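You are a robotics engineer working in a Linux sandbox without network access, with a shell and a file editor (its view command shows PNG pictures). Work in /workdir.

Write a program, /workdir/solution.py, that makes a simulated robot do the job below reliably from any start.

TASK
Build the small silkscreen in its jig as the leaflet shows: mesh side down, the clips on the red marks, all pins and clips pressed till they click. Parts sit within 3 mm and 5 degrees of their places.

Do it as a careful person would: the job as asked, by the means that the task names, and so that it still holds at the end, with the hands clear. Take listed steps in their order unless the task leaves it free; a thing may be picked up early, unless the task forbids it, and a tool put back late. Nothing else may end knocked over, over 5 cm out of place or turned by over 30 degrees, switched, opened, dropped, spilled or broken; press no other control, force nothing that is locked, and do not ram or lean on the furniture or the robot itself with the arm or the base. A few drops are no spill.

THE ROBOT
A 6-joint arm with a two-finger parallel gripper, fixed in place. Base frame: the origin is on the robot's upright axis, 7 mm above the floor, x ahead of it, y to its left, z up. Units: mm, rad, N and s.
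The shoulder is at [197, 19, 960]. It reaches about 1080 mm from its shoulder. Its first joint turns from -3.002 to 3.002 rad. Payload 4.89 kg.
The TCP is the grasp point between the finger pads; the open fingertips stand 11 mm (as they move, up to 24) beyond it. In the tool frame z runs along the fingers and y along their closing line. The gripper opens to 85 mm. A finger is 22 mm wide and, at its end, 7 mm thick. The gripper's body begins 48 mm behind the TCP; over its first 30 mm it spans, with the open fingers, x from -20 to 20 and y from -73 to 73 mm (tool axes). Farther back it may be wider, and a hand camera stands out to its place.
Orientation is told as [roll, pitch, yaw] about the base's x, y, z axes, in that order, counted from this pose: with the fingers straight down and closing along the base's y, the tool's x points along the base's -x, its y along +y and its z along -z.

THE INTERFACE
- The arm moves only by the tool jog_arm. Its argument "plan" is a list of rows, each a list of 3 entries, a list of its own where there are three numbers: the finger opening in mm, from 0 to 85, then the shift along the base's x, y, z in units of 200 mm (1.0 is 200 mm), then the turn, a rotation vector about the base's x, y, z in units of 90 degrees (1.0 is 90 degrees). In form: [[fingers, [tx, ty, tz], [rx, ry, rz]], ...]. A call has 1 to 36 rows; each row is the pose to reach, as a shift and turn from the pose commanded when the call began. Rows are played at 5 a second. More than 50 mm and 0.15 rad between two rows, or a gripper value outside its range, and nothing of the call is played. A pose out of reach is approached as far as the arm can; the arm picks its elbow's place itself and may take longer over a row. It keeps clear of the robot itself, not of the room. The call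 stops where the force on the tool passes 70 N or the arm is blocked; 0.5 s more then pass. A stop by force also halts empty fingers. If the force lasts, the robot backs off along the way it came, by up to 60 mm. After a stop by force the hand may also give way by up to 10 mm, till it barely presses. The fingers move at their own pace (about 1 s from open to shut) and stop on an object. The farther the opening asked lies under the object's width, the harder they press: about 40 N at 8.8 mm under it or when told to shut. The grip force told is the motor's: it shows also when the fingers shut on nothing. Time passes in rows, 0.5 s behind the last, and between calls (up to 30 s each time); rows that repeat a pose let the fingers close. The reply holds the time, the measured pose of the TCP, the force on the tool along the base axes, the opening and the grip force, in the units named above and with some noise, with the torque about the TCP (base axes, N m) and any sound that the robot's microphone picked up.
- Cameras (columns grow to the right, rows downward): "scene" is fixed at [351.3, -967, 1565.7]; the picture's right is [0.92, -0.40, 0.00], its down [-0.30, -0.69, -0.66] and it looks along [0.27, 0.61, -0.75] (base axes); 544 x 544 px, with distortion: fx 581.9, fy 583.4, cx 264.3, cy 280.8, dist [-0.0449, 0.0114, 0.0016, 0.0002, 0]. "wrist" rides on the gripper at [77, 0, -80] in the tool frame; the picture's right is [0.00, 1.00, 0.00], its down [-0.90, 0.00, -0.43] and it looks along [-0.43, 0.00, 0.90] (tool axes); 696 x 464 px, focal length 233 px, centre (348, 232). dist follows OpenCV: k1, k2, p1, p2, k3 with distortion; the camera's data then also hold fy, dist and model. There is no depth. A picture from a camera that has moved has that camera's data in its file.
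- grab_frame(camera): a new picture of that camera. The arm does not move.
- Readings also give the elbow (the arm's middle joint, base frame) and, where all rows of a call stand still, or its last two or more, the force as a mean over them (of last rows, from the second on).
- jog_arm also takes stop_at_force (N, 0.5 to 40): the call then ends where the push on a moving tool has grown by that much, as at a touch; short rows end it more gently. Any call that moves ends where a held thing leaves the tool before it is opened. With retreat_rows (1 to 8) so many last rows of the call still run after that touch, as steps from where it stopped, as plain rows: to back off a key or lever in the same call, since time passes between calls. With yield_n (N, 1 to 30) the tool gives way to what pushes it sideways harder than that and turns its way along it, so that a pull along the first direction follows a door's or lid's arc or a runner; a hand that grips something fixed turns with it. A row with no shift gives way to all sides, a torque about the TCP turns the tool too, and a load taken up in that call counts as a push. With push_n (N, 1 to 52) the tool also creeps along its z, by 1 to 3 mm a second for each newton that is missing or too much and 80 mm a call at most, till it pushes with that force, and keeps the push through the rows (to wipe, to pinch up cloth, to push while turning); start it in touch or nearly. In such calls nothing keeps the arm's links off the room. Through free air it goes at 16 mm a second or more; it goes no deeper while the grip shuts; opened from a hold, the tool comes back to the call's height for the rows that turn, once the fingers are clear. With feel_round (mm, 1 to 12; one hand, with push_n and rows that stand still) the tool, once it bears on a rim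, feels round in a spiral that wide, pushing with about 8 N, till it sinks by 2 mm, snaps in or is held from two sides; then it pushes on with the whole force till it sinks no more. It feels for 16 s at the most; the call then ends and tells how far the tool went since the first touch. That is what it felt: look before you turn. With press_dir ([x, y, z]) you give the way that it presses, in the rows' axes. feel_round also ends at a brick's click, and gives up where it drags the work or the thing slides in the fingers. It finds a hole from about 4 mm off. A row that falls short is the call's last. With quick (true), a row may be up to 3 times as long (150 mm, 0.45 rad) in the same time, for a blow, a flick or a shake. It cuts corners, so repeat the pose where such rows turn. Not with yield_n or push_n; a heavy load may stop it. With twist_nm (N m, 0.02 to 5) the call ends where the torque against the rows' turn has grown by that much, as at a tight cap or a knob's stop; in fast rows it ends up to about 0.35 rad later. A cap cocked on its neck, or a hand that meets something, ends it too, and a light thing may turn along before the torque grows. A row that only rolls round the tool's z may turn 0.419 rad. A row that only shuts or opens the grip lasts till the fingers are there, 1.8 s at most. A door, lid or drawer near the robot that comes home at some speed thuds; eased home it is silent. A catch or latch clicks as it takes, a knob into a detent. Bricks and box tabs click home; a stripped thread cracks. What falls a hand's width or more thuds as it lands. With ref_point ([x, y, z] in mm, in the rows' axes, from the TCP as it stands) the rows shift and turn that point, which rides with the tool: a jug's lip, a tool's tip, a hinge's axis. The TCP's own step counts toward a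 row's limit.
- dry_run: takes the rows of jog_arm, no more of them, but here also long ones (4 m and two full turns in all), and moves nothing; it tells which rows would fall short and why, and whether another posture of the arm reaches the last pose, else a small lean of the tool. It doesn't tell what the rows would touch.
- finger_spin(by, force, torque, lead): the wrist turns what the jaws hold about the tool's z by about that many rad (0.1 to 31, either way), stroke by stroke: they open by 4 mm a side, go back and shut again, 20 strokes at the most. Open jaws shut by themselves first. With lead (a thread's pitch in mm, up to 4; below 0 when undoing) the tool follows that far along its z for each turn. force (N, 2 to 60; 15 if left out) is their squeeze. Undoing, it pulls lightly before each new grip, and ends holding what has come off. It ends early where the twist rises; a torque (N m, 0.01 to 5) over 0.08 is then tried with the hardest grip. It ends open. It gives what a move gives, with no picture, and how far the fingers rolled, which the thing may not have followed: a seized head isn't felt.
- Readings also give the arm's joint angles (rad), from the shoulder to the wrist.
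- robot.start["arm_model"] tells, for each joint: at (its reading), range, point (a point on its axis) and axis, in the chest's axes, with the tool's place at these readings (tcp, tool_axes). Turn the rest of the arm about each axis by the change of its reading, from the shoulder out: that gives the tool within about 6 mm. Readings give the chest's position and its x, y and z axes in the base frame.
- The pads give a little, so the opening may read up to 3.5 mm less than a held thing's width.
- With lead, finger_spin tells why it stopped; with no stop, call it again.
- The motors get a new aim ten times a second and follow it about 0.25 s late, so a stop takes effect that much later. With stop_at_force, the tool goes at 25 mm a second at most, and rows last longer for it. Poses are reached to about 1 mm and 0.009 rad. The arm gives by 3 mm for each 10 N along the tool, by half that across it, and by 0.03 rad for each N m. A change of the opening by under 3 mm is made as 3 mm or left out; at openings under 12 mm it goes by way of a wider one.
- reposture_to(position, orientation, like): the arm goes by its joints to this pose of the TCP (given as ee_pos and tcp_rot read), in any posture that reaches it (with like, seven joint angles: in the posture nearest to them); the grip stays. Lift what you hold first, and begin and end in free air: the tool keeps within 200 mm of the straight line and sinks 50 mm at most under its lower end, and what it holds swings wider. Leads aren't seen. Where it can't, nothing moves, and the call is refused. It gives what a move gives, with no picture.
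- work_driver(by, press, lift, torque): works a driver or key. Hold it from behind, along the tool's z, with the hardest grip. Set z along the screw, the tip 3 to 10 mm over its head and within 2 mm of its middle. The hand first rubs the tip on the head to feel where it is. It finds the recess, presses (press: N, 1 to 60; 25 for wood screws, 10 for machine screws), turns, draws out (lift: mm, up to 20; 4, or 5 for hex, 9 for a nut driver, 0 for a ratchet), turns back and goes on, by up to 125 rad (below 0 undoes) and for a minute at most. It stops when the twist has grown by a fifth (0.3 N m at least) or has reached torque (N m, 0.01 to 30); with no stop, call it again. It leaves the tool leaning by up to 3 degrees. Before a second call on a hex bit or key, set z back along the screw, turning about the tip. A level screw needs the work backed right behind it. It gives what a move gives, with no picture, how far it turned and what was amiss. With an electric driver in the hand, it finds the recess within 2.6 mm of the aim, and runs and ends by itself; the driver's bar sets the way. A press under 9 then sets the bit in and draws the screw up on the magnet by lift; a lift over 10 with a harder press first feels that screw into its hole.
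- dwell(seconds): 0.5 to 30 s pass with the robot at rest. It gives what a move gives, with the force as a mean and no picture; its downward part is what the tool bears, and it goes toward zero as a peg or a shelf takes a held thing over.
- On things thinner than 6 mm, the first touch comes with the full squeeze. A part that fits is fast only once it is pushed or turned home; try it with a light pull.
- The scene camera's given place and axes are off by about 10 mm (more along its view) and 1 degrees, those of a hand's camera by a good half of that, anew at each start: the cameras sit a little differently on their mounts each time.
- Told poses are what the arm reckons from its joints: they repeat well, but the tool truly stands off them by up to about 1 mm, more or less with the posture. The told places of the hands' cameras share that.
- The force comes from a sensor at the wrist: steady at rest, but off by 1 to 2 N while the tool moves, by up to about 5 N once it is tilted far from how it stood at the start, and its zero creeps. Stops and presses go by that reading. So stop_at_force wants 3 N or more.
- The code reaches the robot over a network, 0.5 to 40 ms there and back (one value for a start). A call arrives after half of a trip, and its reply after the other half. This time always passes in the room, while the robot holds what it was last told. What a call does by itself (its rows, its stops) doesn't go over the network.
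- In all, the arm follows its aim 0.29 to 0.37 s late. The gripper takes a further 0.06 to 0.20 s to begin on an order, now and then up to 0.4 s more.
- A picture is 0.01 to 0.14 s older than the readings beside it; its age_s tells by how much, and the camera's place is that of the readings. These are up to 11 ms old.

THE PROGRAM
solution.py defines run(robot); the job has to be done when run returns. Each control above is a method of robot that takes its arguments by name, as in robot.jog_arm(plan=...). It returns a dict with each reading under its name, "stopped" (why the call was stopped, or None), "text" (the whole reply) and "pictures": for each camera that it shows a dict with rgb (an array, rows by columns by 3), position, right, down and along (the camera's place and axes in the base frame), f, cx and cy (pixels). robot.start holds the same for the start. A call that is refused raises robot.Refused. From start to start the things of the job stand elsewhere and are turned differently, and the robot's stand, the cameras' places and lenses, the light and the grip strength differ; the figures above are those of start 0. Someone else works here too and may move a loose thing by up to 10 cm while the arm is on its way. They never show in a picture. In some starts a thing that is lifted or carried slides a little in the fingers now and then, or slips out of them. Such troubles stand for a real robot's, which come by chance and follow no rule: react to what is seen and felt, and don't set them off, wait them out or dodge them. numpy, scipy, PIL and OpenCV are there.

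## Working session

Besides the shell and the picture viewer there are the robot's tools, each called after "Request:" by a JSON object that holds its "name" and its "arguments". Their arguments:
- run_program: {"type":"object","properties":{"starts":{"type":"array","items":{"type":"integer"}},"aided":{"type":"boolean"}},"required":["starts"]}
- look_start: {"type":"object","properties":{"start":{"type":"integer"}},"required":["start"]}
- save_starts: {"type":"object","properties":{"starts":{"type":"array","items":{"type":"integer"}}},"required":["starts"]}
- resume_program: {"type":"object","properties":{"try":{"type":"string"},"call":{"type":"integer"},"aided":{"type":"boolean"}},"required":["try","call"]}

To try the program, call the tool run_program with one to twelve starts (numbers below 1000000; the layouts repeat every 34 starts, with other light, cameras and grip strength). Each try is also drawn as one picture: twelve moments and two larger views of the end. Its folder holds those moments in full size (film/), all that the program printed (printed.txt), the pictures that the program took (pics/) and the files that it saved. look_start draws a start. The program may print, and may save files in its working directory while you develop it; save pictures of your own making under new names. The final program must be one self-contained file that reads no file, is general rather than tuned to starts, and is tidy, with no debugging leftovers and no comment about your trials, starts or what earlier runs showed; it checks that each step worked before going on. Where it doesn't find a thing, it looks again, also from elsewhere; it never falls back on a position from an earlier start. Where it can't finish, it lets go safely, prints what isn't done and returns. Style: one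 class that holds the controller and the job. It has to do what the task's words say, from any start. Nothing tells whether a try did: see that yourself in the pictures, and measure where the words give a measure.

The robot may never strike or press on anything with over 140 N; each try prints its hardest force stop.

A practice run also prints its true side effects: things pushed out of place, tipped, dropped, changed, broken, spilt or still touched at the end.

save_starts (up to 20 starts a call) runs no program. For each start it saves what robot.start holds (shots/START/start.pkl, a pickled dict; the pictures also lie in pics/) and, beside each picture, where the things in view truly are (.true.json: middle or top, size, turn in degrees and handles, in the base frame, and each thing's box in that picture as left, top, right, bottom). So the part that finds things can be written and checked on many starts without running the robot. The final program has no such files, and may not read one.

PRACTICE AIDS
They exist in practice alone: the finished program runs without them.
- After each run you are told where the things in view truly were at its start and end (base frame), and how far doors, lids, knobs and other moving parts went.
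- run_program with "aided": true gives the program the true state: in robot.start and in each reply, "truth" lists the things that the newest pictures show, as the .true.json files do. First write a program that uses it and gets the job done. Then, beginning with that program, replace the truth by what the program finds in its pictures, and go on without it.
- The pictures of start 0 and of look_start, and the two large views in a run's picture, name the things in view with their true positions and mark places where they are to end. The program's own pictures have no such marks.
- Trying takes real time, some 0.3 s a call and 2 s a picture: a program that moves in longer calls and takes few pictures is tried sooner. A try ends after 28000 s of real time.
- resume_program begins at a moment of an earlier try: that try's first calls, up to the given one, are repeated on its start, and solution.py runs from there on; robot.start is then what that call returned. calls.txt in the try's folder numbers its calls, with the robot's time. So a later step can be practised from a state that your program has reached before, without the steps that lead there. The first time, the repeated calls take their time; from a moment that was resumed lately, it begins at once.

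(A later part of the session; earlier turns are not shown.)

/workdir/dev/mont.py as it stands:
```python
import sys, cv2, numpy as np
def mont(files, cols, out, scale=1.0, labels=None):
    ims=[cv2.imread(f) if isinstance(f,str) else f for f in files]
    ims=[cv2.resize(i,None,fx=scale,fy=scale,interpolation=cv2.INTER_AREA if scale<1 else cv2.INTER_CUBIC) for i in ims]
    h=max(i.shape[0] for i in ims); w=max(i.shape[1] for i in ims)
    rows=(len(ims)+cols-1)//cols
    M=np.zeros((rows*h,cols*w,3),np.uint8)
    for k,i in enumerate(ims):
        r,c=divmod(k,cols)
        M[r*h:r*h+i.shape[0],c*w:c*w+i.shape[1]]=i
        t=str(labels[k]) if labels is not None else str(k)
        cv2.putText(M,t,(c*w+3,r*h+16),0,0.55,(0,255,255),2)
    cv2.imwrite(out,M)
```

View /workdir/view/a.png

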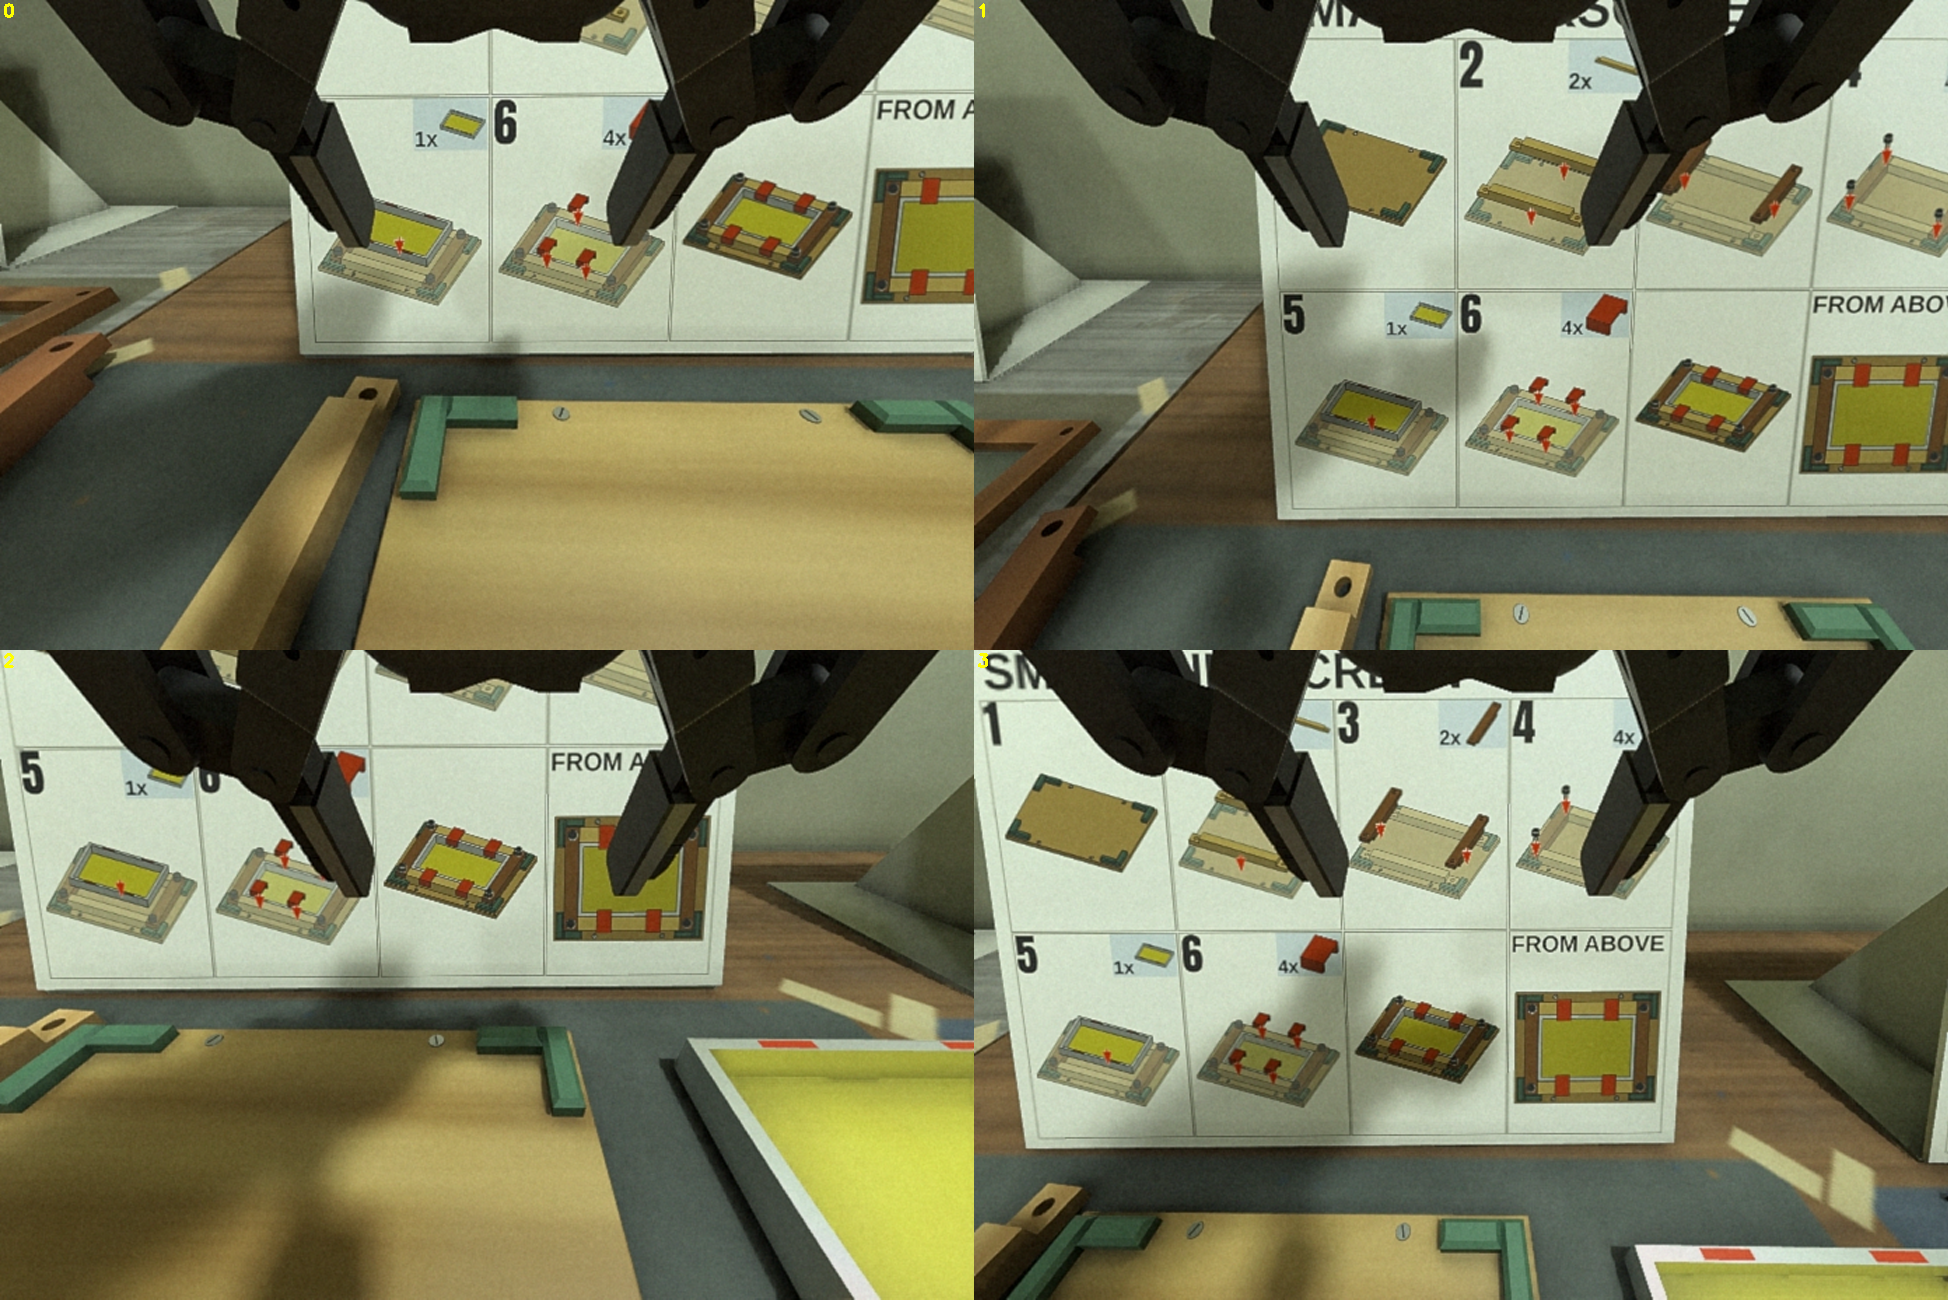

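View /workdir/view/b.png

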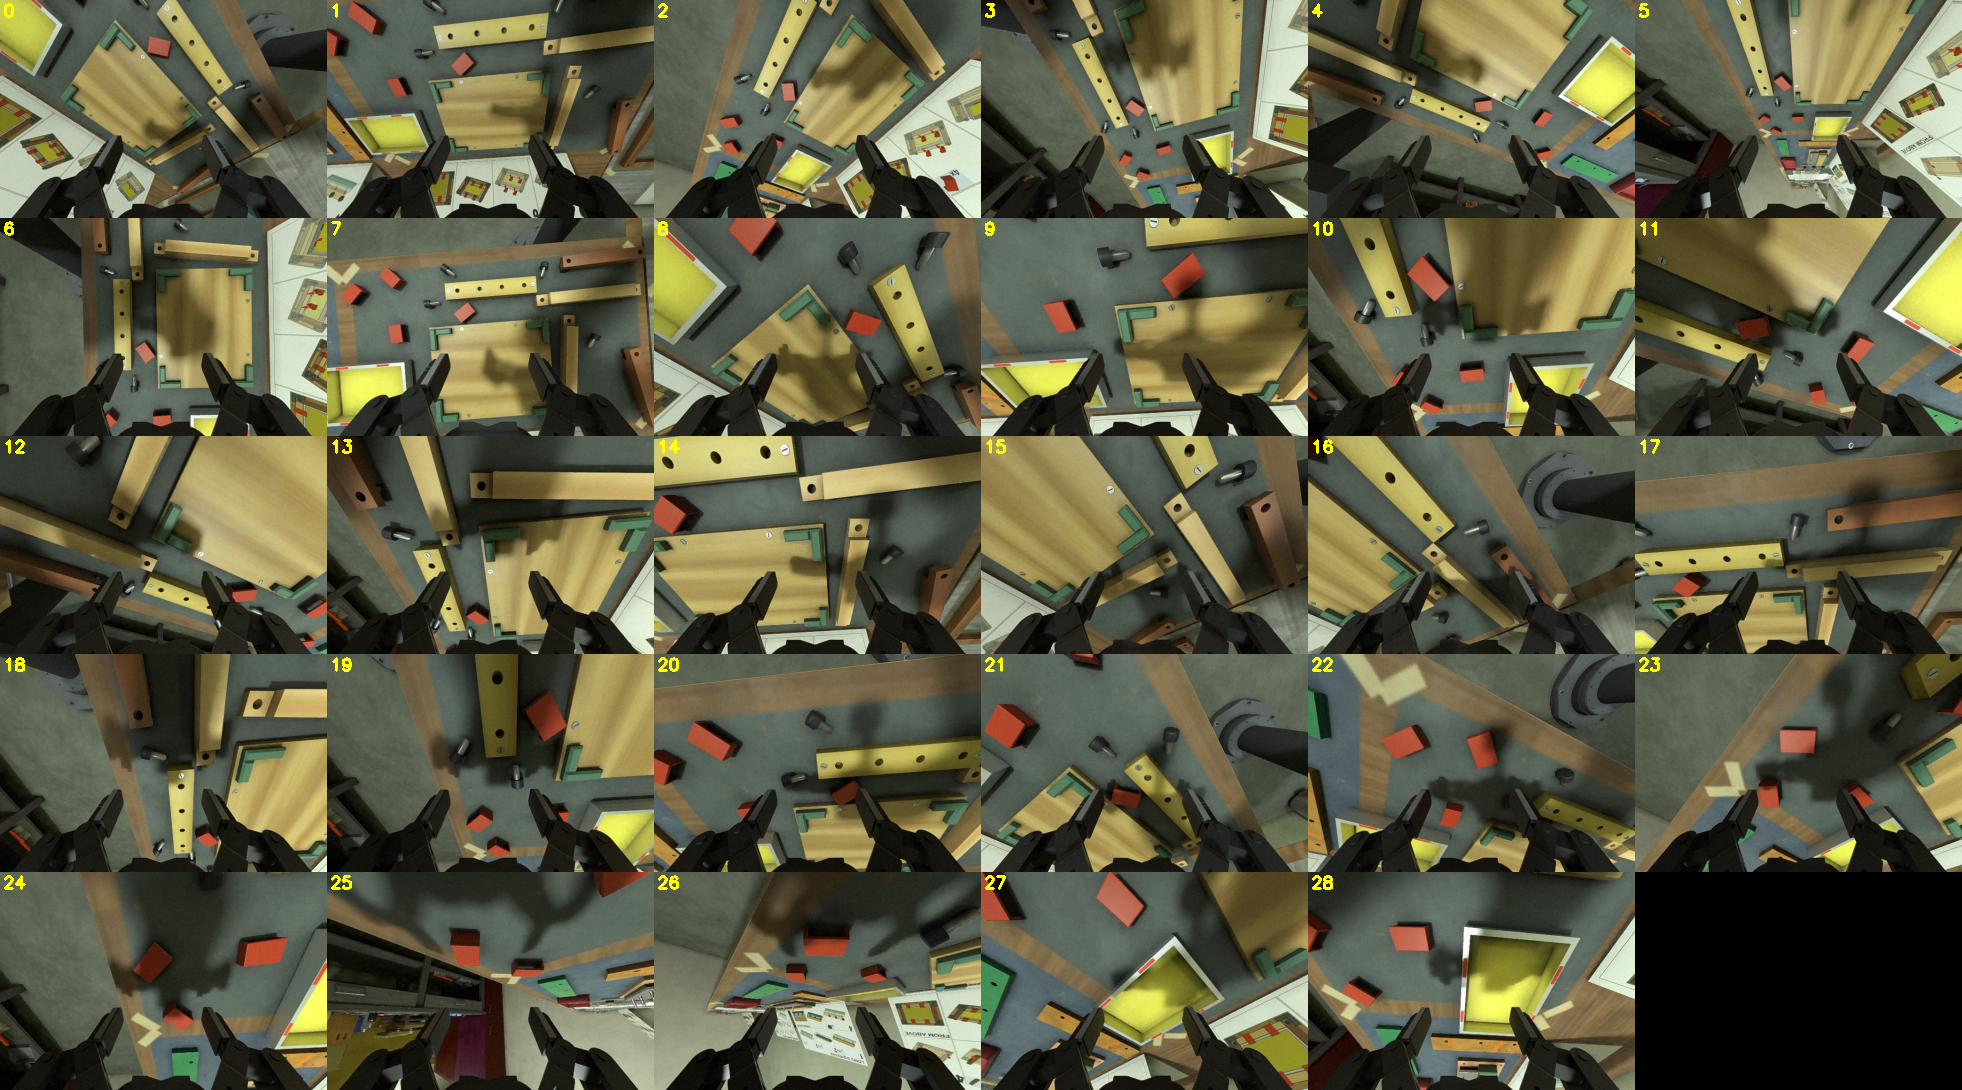

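```bash
cd /workdir; cat > dev/ba.py <<'E'
import pickle,glob,numpy as np,cv2,sys
from scipy.spatial.transform import Rotation as Rot
from scipy.optimize import least_squares
np.set_printoptions(precision=4,suppress=True,linewidth=160)
V=[pickle.load(open(f,'rb')) for f in sorted(glob.glob('runs/006_start0/v*.pkl'))]
for v in V[:4]:
    c=v['pic']; C=np.array([c['right'],c['down'],c['along']]).T
    print(v['R'].T@(c['position']-v['p']), Rot.from_matrix(v['R'].T@C).as_rotvec(), c['age_s'])
sift=cv2.SIFT_create(contrastThreshold=0.015,enable_precise_upscale=True)
mask=np.full((464,696),255,np.uint8); mask[280:]=0; mask[280:420,275:420]=255
F=[]
for v in V:
    c=v['pic']; g=cv2.cvtColor(c['rgb'],cv2.COLOR_RGB2GRAY)
    k,d=sift.detectAndCompute(g,mask); F.append((np.array([a.pt for a in k]),d))
def cam(v,x):
    c=v['pic']; C=np.array([c['right'],c['down'],c['along']]).T
    return c['position']+C@x[:3], C@Rot.from_rotvec(x[3:6]/100).as_matrix()
def rays(v,u,x):
    o,C=cam(v,x); f=232.7*(1+x[6]/100); n=(u-[348+x[7],232+x[8]])/f
    n=n*(1+x[9]/100*(n**2).sum(1,keepdims=True))
    d=np.c_[n,np.ones(len(u))]@C.T; return o,d/np.linalg.norm(d,axis=1,keepdims=True)
M=[]
bf=cv2.BFMatcher()
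for i in range(29):
  for j in range(i+1,29):
    m=[a for a,b in bf.knnMatch(F[i][1],F[j][1],k=2) if a.distance<0.7*b.distance]
    if not m: continue
    u=F[i][0][[a.queryIdx for a in m]]; w=F[j][0][[a.trainIdx for a in m]]
    M.append([i,j,u,w])
def res(x,M,full=False):
    out=[]
    for i,j,u,w in M:
        o1,d1=rays(V[i],u,x); o2,d2=rays(V[j],w,x)
        b=o2-o1; c=(d1*d2).sum(1); s=np.maximum(1-c*c,1e-6)
        t1=(d1@b-c*(d2@b))/s; t2=(c*(d1@b)-d2@b)/s
        n=np.cross(d1,d2); n/=np.linalg.norm(n,axis=1,keepdims=True)
        e=(n@b)/np.maximum((abs(t1)+abs(t2))/2,50)*232
        out.append(np.c_[e,o1+d1*t1[:,None],s] if full else e)
    return out if full else np.concatenate(out)
x=np.zeros(10)
for thr,free in ((15,6),(4,6),(2,6),(2,10)):
    r=res(x,M,True); M2=[]
    for (i,j,u,w),a in zip(M,r):
        k=(abs(a[:,0])<thr)&(a[:,3]>715)&(a[:,3]<780)&(a[:,4]>0.02)
        if k.any(): M2.append([i,j,u[k],w[k]])
    s=least_squares(lambda y:res(np.r_[y,x[free:]],M2),x[:free],loss='soft_l1',f_scale=0.3)
    x[:free]=s.x; print(thr,len(s.fun),x,np.median(abs(s.fun)), np.sqrt(np.diag(np.linalg.inv(s.jac.T@s.jac)))*0.4)
E
python3 dev/ba.py
```

```text
[ 75.8238  -0.0178 -80.2   ] [-0.3483 -0.3498  1.542 ] 0.045
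[ 75.8632   0.2505 -80.1334] [-0.3498 -0.3503  1.5416] 0.027
[ 75.7408   0.2106 -79.9514] [-0.3507 -0.3489  1.5427] 0.053
[ 75.5525  -0.0666 -80.199 ] [-0.3515 -0.3474  1.5432] 0.046
15 1199 [ 1.7948 -5.6046 -1.5426 -0.2724 -0.1926  0.6777  0.      0.      0.      0.    ] 0.6124117956375028 [0.0719 0.1108 0.1539 0.0396 0.033  0.0264]
4 1174 [ 1.8218 -5.6695 -1.8654 -0.2995 -0.1662  0.6352  0.      0.      0.      0.    ] 0.5120293656559547 [0.067  0.1081 0.1463 0.0388 0.0299 0.026 ]
2 1065 [ 1.7654 -5.7465 -1.8748 -0.3219 -0.1351  0.5922  0.      0.      0.      0.    ] 0.4558461795204458 [0.0669 0.1073 0.1475 0.0384 0.0296 0.0259]
2 1063 [ 1.7202 -5.7574 -2.2258 -0.3561 -0.1881  0.5808  0.184  -0.2     0.0675 -0.0127] 0.45092687237522 [0.0817 0.1305 0.22   0.0762 0.0501 0.0263 0.1039 0.1548 0.2171 0.0637]
```

```bash
cd /workdir; cat > dev/vv.py <<'E'
import pickle,glob,numpy as np,cv2,sys
from scipy.spatial.transform import Rotation as Rot
sys.path.insert(0,'/workdir/dev')
from mont import mont
np.set_printoptions(precision=3,suppress=True,linewidth=160)
def load(run): return [pickle.load(open(f,'rb')) for f in sorted(glob.glob(f'/workdir/runs/{run}/v*.pkl'))]
X0=np.array([1.7654,-5.7465,-1.8748,-0.3219,-0.1351,0.5922])
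def cam(v,x=X0):
    c=v['pic']; C=np.array([c['right'],c['down'],c['along']]).T
    return c['position']+C@x[:3], C@Rot.from_rotvec(x[3:6]/100).as_matrix()
def proj(v,P,x=X0):
    o,C=cam(v,x); Q=(np.asarray(P,float)-o)@C
    return Q[...,:2]/Q[...,2:]*232.7+[348,232]
def crop(v,P,half=40,S=6,gam=0.7):
    u=proj(v,P); im=v['pic']['rgb'][:,:,::-1]
    A=np.array([[S,0,-(u[0]-half)*S],[0,S,-(u[1]-half)*S]])
    return ((cv2.warpAffine(im,A,(2*half*S,2*half*S),flags=cv2.INTER_CUBIC)/255.)**gam*255).astype(np.uint8)
E
python3 - <<'E'
import sys; sys.path.insert(0,'/workdir/dev')
from vv import *
V=load('006_start0'); W=load('005_start0')
ims=[crop(V[8],[625,-490,745],60,4),crop(V[10],[625,-490,745],60,4),crop(W[21],[625,-490,745],120,2),crop(W[16],[600,-285,745],120,2),
 crop(V[17],[490,-292,741]),crop(V[9],[558,-518,740]),crop(W[29],[634,-189,740],60,4),crop(V[26],[493,-485,740]),
 crop(V[26],[509,-599,741],60,4),crop(W[31],[578,-451,741],60,4),crop(W[23],[621,-587,741],120,2),crop(V[28],[690,-580,745],120,2)]
mont(ims,4,'view/a.png')
E
```

```text
(no output)
```

View /workdir/view/a.png

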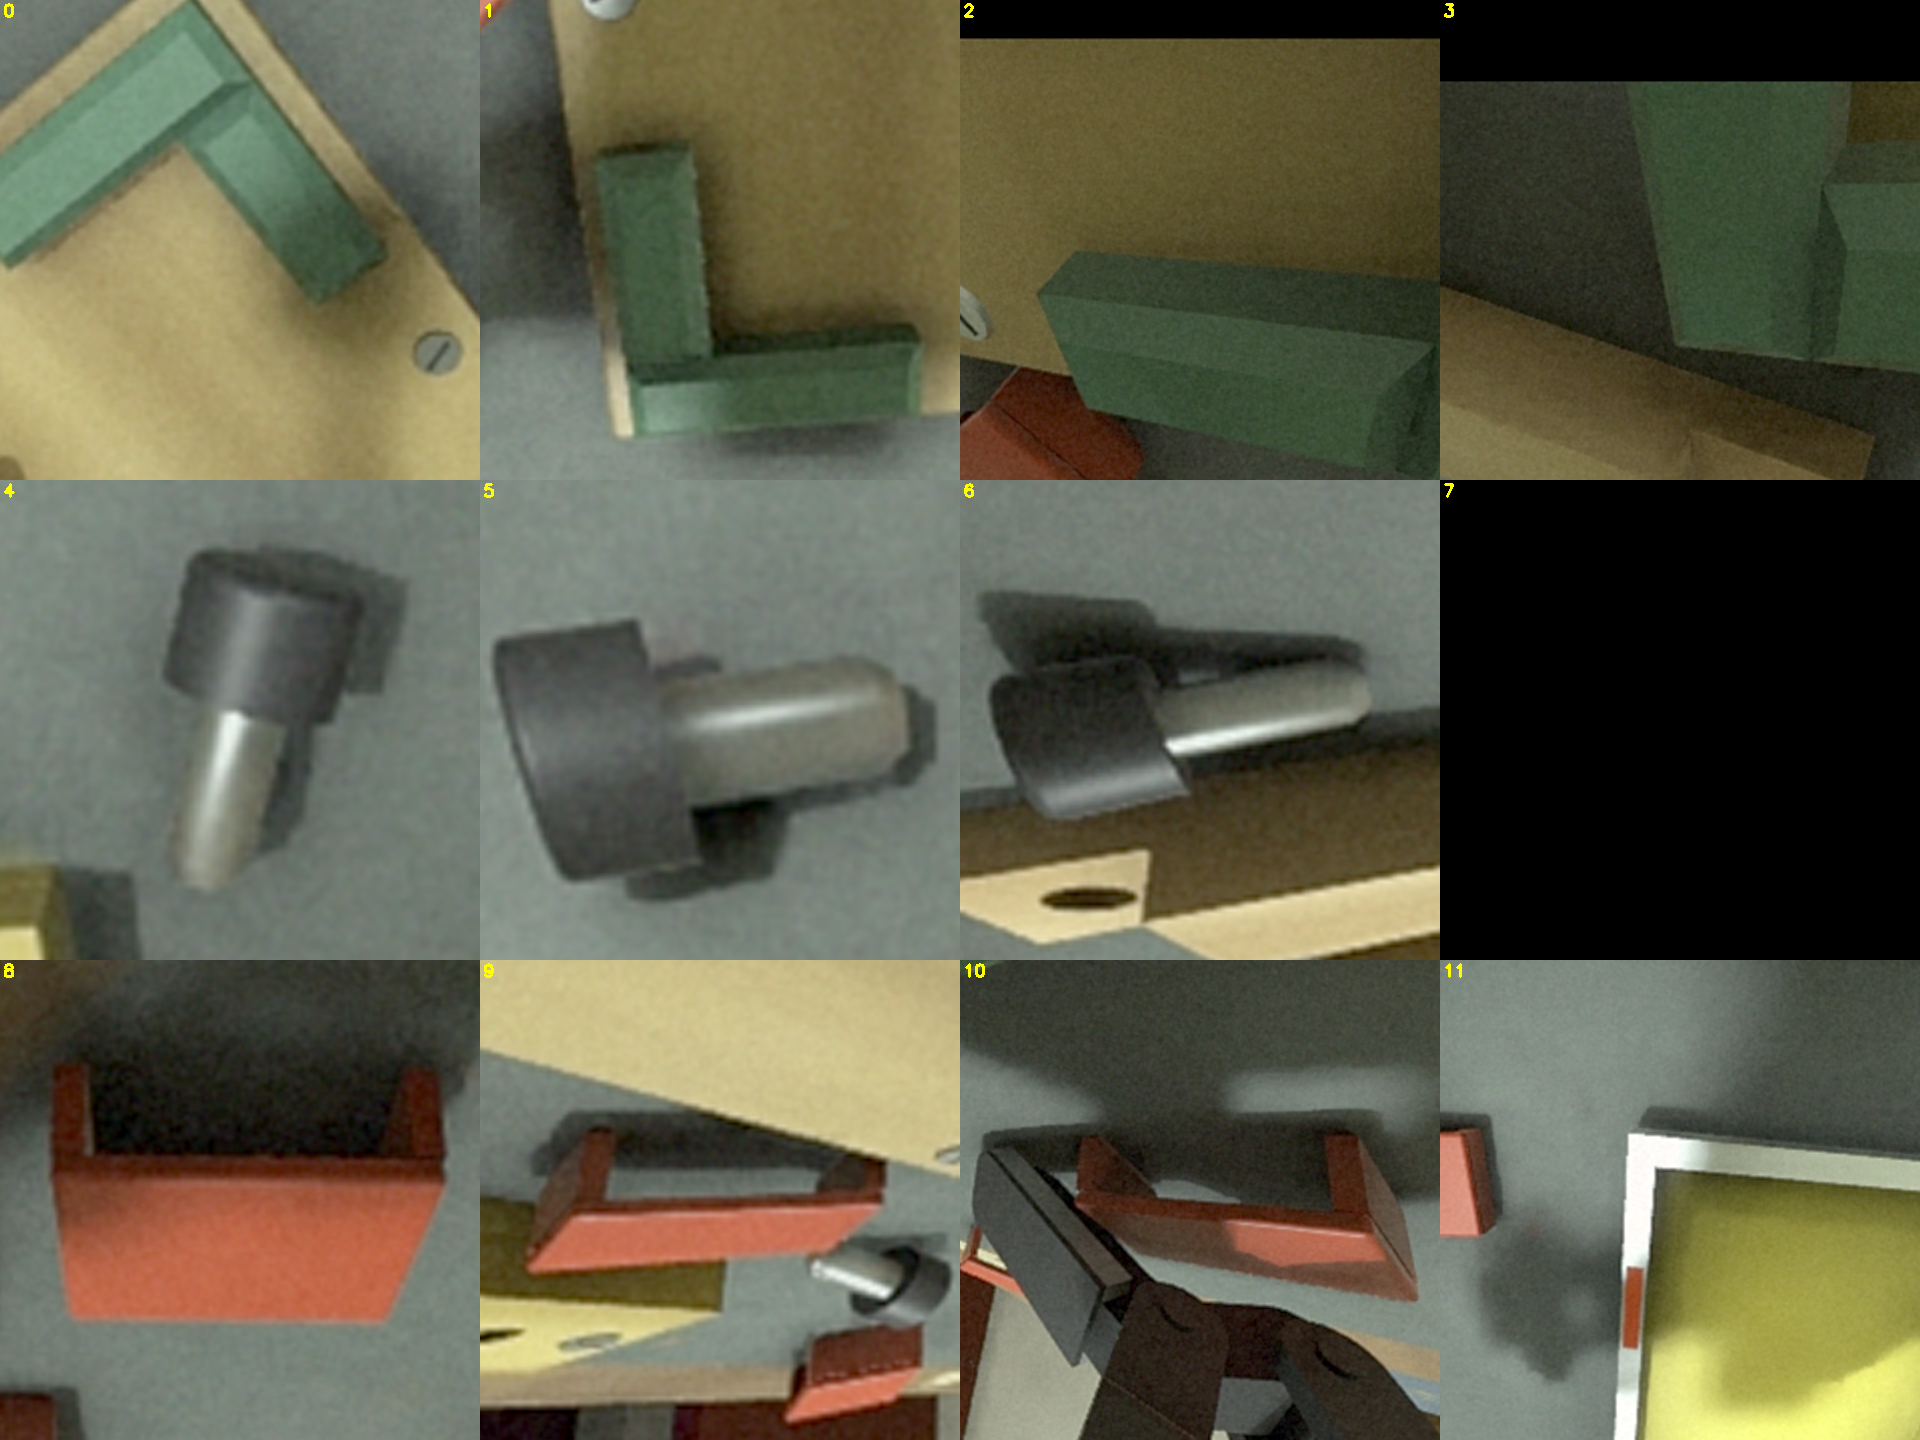

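```bash
cd /workdir; cat >> dev/vv.py <<'E'
def ortho(v,c,yaw,z,ex,ey,S,x=X0):
    a=np.arange(-ex,ex,1/S); b=-np.arange(-ey,ey,1/S)
    A,B=np.meshgrid(a,b); cs,sn=np.cos(yaw),np.sin(yaw)
    P=np.dstack([c[0]+cs*A-sn*B,c[1]+sn*A+cs*B,np.full_like(A,z)])
    u=proj(v,P,x).astype(np.float32)
    return cv2.remap(v['pic']['rgb'][:,:,::-1].copy(),u[...,0],u[...,1],cv2.INTER_CUBIC)
def grid(im,ex,ey,S,st=10):
    im=((im/255.)**0.75*255).astype(np.uint8).copy()
    for a in range(-int(ex//st)*st,int(ex)+1,st):
        for b in range(-int(ey//st)*st,int(ey)+1,st):
            cv2.circle(im,(int(round((a+ex)*S)),int(round((ey-b)*S))),2 if a%50==0 and b%50==0 else 1,(255,0,255),-1)
    return im
E
python3 - <<'E'
import sys; sys.path.insert(0,'/workdir/dev')
from vv import *
V=load('006_start0')
c=[697,-383]; yaw=np.radians(-85)
a=grid(ortho(V[6],c,yaw,742,160,210,3),160,210,3); b=grid(ortho(V[1],c,yaw,742,160,210,3),160,210,3)
mont([a,b],2,'view/a.png')
E
```

```text
(no output)
```

View /workdir/view/a.png

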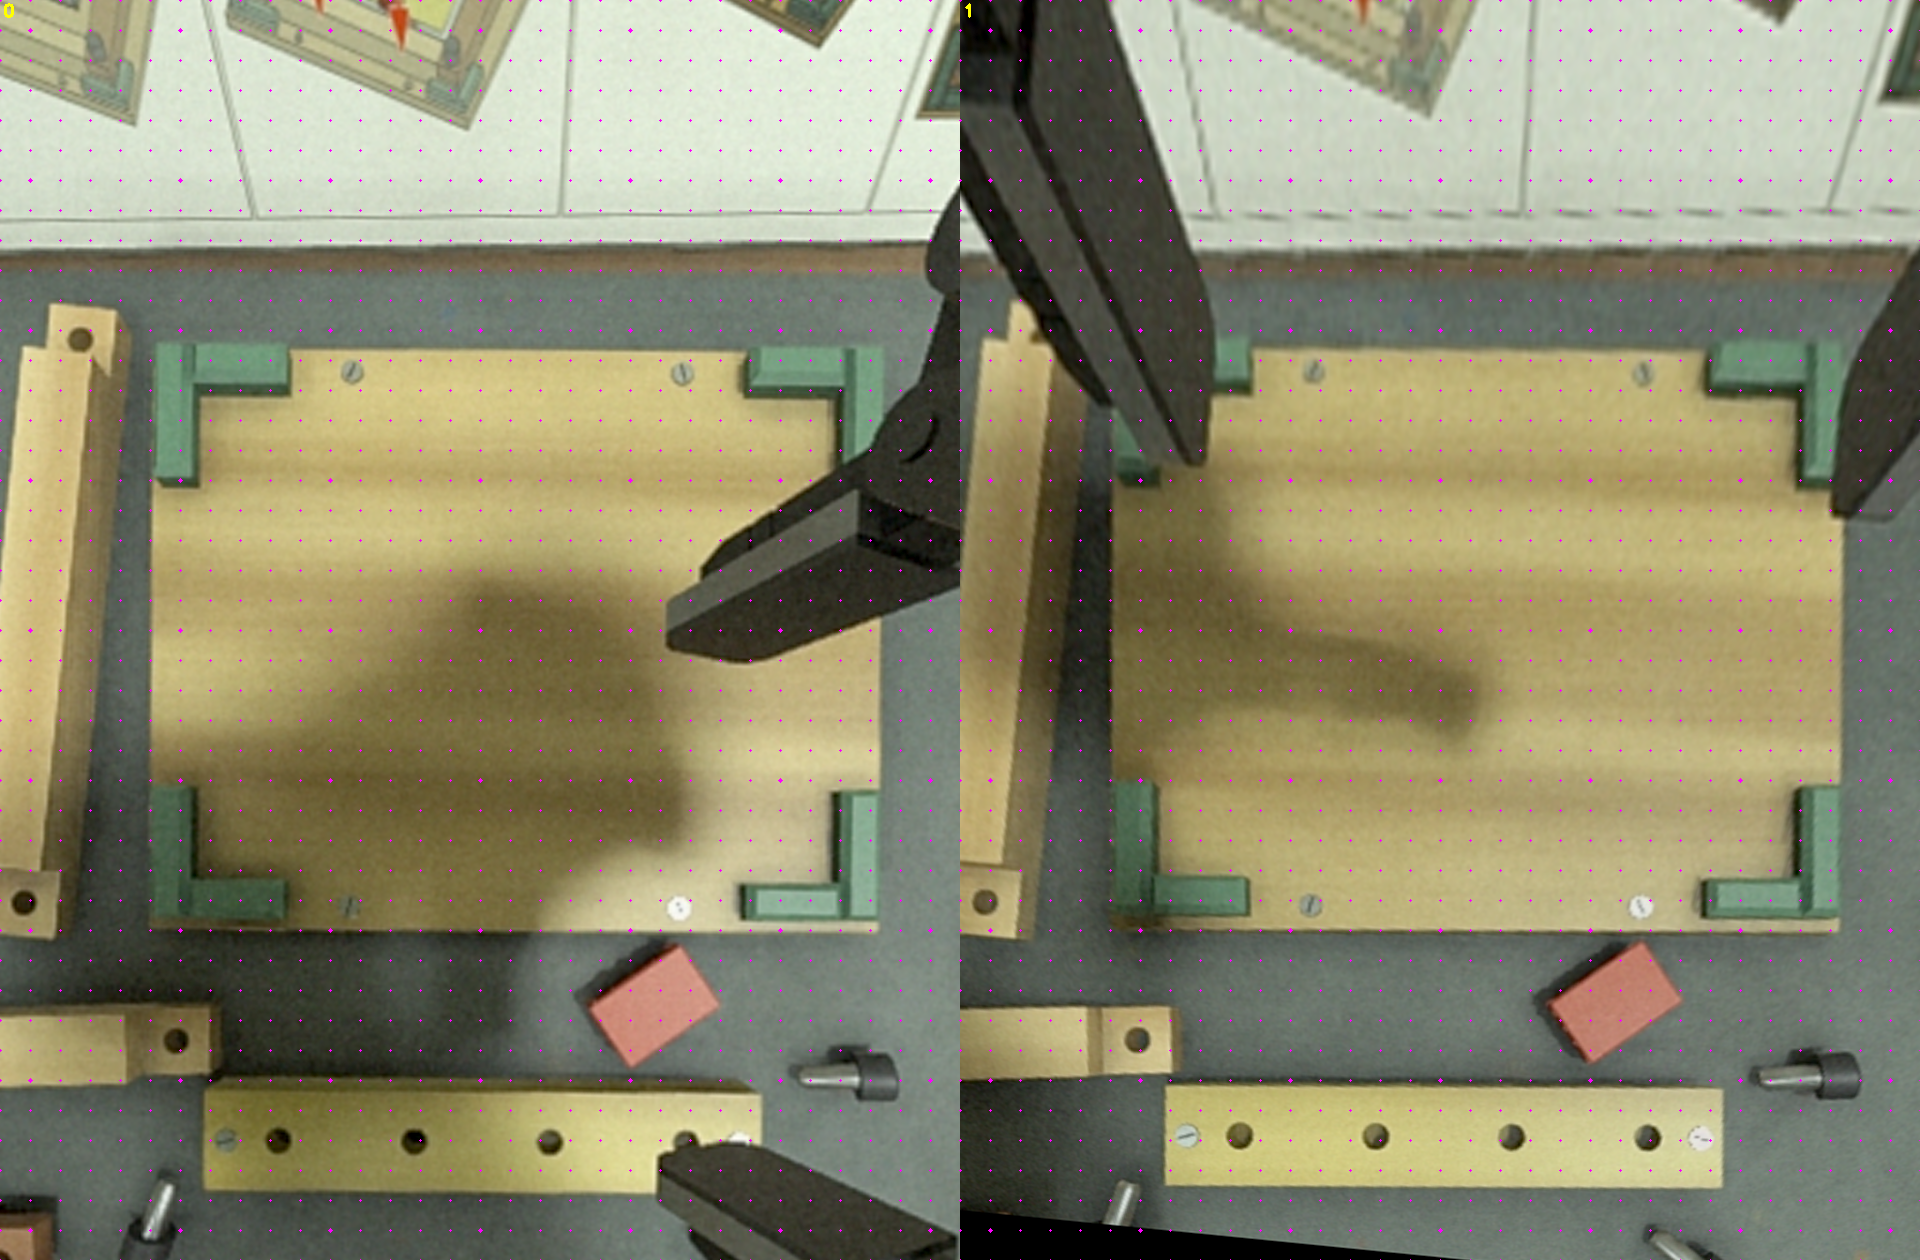

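```bash
cd /workdir; cat > dev/meas.py <<'E'
import sys; sys.path.insert(0,'/workdir/dev')
from vv import *
def rz(a): return Rot.from_rotvec([0,0,a]).as_matrix()
def prep(v):
    if 'L' not in v:
        I=v['pic']['rgb'].astype(np.float32)
        L=np.sqrt(cv2.GaussianBlur(I,(0,0),0.6)+5)
        v['L']=L@np.array([[.58,1.6,1.0],[.58,-1.6,1.0],[.58,0,-2.0]],np.float32)
        m=np.ones(I.shape[:2],np.uint8)
        for sg in (1,-1):
            pts=np.array([[-82,45],[-82,95],[-100,150],[-105,232],[-348,232],[-300,190],[-240,135],[-180,125],[-140,75],[-110,45]])*[sg,1]+[346,232]
            cv2.fillPoly(m,[pts],0)
        m[425:]=0; v['m']=m
def seg(a,b,n1,n2,st=3.0,trim=1.5):
    a,b=np.array(a,float),np.array(b,float); l=np.linalg.norm(b-a); t=(b-a)/l
    return a,b,n1,n2,trim
def samp(segs,circs,counts=None):
    P,T,N1,N2,K=[],[],[],[],[]
    for i,(a,b,n1,n2,trim) in enumerate(segs):
        l=np.linalg.norm(b-a); t=(b-a)/l; n=counts[i] if counts else max(2,min(25,int(l/3)))
        s=np.linspace(trim,l-trim,n); P.append(a+s[:,None]*t); T.append(np.tile(t,(n,1))); N1.append(np.tile(n1,(n,1))); N2.append(np.tile(n2,(n,1))); K.append(n)
    for c,r in circs:
        a=np.arange(12)*np.pi/6; e=np.c_[np.cos(a),np.sin(a),0*a]
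        P.append(np.array(c)+r*e); T.append(np.c_[-e[:,1],e[:,0],0*a]); N1.append(np.tile([0,0,1],(12,1))); N2.append(N1[-1])
    return [np.vstack(x).astype(float) for x in (P,T,N1,N2)]+[K]
def rect(hx,hy,z,c=(0,0),sg=1):
    U=[0,0,1]; x,y=c
    return [seg([x-hx,y+s*hy,z],[x+hx,y+s*hy,z],U,[0,s*sg,0]) for s in (1,-1)]+[seg([x+s*hx,y-hy,z],[x+s*hx,y+hy,z],U,[s*sg,0,0]) for s in (1,-1)]
def search(v,P,T,r,x):
    u=proj(v,P,x); t=proj(v,P+T*.5,x)-u; t/=np.linalg.norm(t,axis=1,keepdims=True); n=np.c_[-t[:,1],t[:,0]]
    s=np.arange(-r-1,r+1.01,0.5); w=np.array([-1.5,0,1.5])
    G=(u[:,None,None]+s[None,:,None,None]*n[:,None,None]+w[None,None,:,None]*t[:,None,None]).astype(np.float32).reshape(len(u),-1,2)
    pr=cv2.remap(v['L'],G[...,0],G[...,1],cv2.INTER_LINEAR).reshape(len(u),len(s),3,3).mean(2)
    ok=cv2.remap(v['m'],G[...,0],G[...,1],cv2.INTER_NEAREST).min(1)>0
    g=np.linalg.norm(pr[:,2:]-pr[:,:-2],axis=2); s=s[1:-1]
    pk=(g[:,1:-1]>=g[:,2:])&(g[:,1:-1]>=g[:,:-2])
    k=np.argmax(g[:,1:-1]*pk*np.exp(-.5*(s[1:-1]/(r*.6))**2),1)+1; i=np.arange(len(u))
    a,b,c=g[i,k-1],g[i,k],g[i,k+1]; d=s[k]+0.25*(a-c)/np.minimum(a-2*b+c,-1e-6)
    ok&=(b>0.35)&pk[i,k-1]
    return u+d[:,None]*n,n,ok
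def fit(V,model,p0,sig,radii=(6,4,2.5,2,1.5,1.5),pv=(0.4,0.1),cal=None,X=None):
    names=list(p0); x=np.array([p0[k] for k in names],float); nv=len(V); m=len(x)
    z=np.zeros(m+6+6*nv); z[:m]=x; z[m:m+6]=X0; z0=z.copy()
    S=np.r_[[sig.get(k,2.0) for k in names],[5,5,5,1,1,1] if cal else [1e-4]*6,np.tile([pv[0]]*3+[pv[1]]*3,nv)]
    K=model(p0,None)[4]
    for v in V: prep(v)
    for r in radii:
        M=model(dict(zip(names,z[:m])),K); dP=[]
        for k in range(m):
            y=z[:m].copy(); y[k]+=1e-4; dP.append((model(dict(zip(names,y)),K)[0]-M[0])/1e-4)
        H=np.diag(1/S**2); b=(z0-z)/S**2; E=[]
        for j,v in enumerate(V):
            xc=z[m:m+6]+z[m+6+6*j:m+12+6*j]; o,C=cam(v,xc); d=o-M[0]; dn=d/np.linalg.norm(d,axis=1,keepdims=True)
            vis=(((dn*M[2]).sum(1)>0.05)|((dn*M[3]).sum(1)>0.05))&(-dn@C[:,2]>0.3)&(np.linalg.norm(d,axis=1)<330)
            if vis.sum()<5: continue
            P=M[0][vis]; q,n,ok=search(v,P,M[1][vis],r,xc); u=proj(v,P,xc); e=((q-u)*n).sum(1)
            J=np.zeros((len(P),len(z)))
            for k in range(m): J[:,k]=((proj(v,P+dP[k][vis]*1e-4,xc)-u)*n).sum(1)/1e-4
            for k in range(6):
                y=xc.copy(); y[k]+=1e-3; J[:,m+k]=J[:,m+6+6*j+k]=((proj(v,P,y)-u)*n).sum(1)/1e-3
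            w=ok/(1+(e/(r*0.25))**2)/0.7**2; H+=J.T@(J*w[:,None]); b+=J.T@(w*e); E.append(e[ok])
        z+=np.linalg.solve(H,b)
    sd=np.sqrt(np.diag(np.linalg.inv(H)))
    print(' '.join(f'{k}={a:.3f}({s:.2f})' for k,a,s in zip(names,z,sd))); E=np.concatenate(E); print('med',np.median(abs(E)),len(E),'cal',z[m:m+6],sd[m:m+6])
    return dict(zip(names,z[:m])),z[m:m+6],z[m+6:].reshape(-1,6),K
def place(M,x,y,z,yaw):
    R=rz(yaw); return [M[0]@R.T+[x,y,z],M[1]@R.T,M[2]@R.T,M[3]@R.T,M[4]]
def join(Ms): return [np.vstack([m[i] for m in Ms]) for i in range(4)]+[[m[4] for m in Ms]]
def jig(p,K):
    U=[0,0,1]; S=[]
    for s in (1,-1):
        S+=[seg([-70,s*p['by'],0],[70,s*p['by'],0],U,U),seg([s*p['bx'],-45,0],[s*p['bx'],45,0],U,U)]
        for t in (1,-1):
            gx,gy=p['gx'],p['gy']
            S+=[seg([s*p['ex'],t*gy,0],[s*gx,t*gy,0],[0,-t,0],[0,-t,0]),seg([s*gx,t*p['ey'],0],[s*gx,t*gy,0],[-s,0,0],[-s,0,0])]
            S+=[seg([s*p['ex'],t*gy,0],[s*p['ex'],t*(gy+p['gw']),0],[-s,0,0],[-s,0,0]),seg([s*gx,t*p['ey'],0],[s*(gx+p['gw']),t*p['ey'],0],[0,-t,0],[0,-t,0])]
            S+=[seg([s*p['ex'],t*gy,p['gh']],[s*gx,t*gy,p['gh']],[0,t,0],[0,t,0]),seg([s*gx,t*p['ey'],p['gh']],[s*gx,t*gy,p['gh']],[s,0,0],[s,0,0])]
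    C=[([s*p['sx'],t*p['sy'],0.3],p['sr']) for s in (1,-1) for t in (1,-1)]
    A=place(samp(S,C,K and K[0]),p['x'],p['y'],p['z'],p['a'])
    B=samp(rect(p['rx'],p['ry'],0),[([k*p['hp'],0,0],p['hr']) for k in (-1.5,-.5,.5,1.5)],K and K[1])
    return join([A,place(B,p['X'],p['Y'],p['Z'],p['A'])])
def draw(V,M,x,dv,idx,out,cols=2,S=1.4):
    ims=[]
    for j in idx:
        im=cv2.resize(V[j]['pic']['rgb'][:,:,::-1],None,fx=S,fy=S,interpolation=cv2.INTER_CUBIC)
        for u in proj(V[j],M[0],x+dv[j]):
            if abs(u).max()<2000: cv2.circle(im,tuple(np.round((u+.5)*S-.5).astype(int).tolist()),1,(255,0,255),-1)
        ims.append(im)
    mont(ims,cols,out)
if __name__=='__main__':
    V=load('006_start0')[:25]
    p=dict(x=694.5,y=-395,z=741.5,a=np.radians(-85.2),bx=121,by=97,gx=106,gy=81,ex=76,ey=51,gw=12,gh=6,sx=55,sy=89,sr=3.7,rx=88,ry=16,hp=43,hr=4.3,X=528.5,Y=-396.5,Z=752,A=np.radians(-85.2))
    sig=dict(a=.05,A=.05,x=10,y=10,z=10,X=10,Y=10,Z=10)
    p,x,dv,K=fit(V,jig,p,sig,radii=(9,8,6,4,3),cal=True)
    p,x,dv,K=fit(V,jig,p,sig,radii=(4,3,2.5,2,1.5,1.5,1.5),cal=True)
    print(dv.std(0)); print(np.degrees(p['a']),np.degrees(p['A']),rz(p['a']).T@[p['X']-p['x'],p['Y']-p['y'],0])
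    draw(V,jig(p,K),x,dv,[1,8,13,20],'view/a.png')
    pickle.dump((p,x,dv),open('dev/jig0.pkl','wb'))
E
python3 dev/meas.py
```

```text
x=695.234(0.14) y=-395.572(0.13) z=741.546(0.62) a=-1.491(0.00) bx=122.048(0.10) by=97.160(0.08) gx=105.891(0.09) gy=81.009(0.08) ex=75.277(0.08) ey=50.435(0.09) gw=12.000(2.00) gh=7.286(0.08) sx=55.056(0.05) sy=89.127(0.08) sr=3.653(0.02) rx=90.198(0.07) ry=16.195(0.02) hp=43.958(0.04) hr=4.033(0.02) X=529.910(0.11) Y=-398.530(0.11) Z=748.809(0.62) A=-1.491(0.00)
med 0.16518221795559307 5083 cal [ 2.059 -5.619 -1.941 -0.307 -0.27   0.721] [0.11  0.277 0.571 0.035 0.043 0.074]
x=695.272(0.14) y=-395.396(0.13) z=741.680(0.63) a=-1.490(0.00) bx=121.973(0.10) by=97.119(0.09) gx=105.815(0.09) gy=80.989(0.08) ex=75.235(0.08) ey=50.432(0.10) gw=12.000(2.00) gh=7.334(0.08) sx=55.052(0.06) sy=89.065(0.08) sr=3.680(0.03) rx=90.209(0.07) ry=16.205(0.02) hp=43.988(0.04) hr=4.077(0.02) X=529.977(0.11) Y=-398.630(0.11) Z=748.796(0.62) A=-1.490(0.00)
med 0.13664069771767215 5149 cal [ 1.92  -5.574 -2.104 -0.281 -0.178  0.634] [0.111 0.279 0.575 0.036 0.044 0.074]
[0.127 0.134 0.195 0.03  0.033 0.035]
-85.34428593823367 -85.3602674827392 [ -10.193 -165.013    0.   ]
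```

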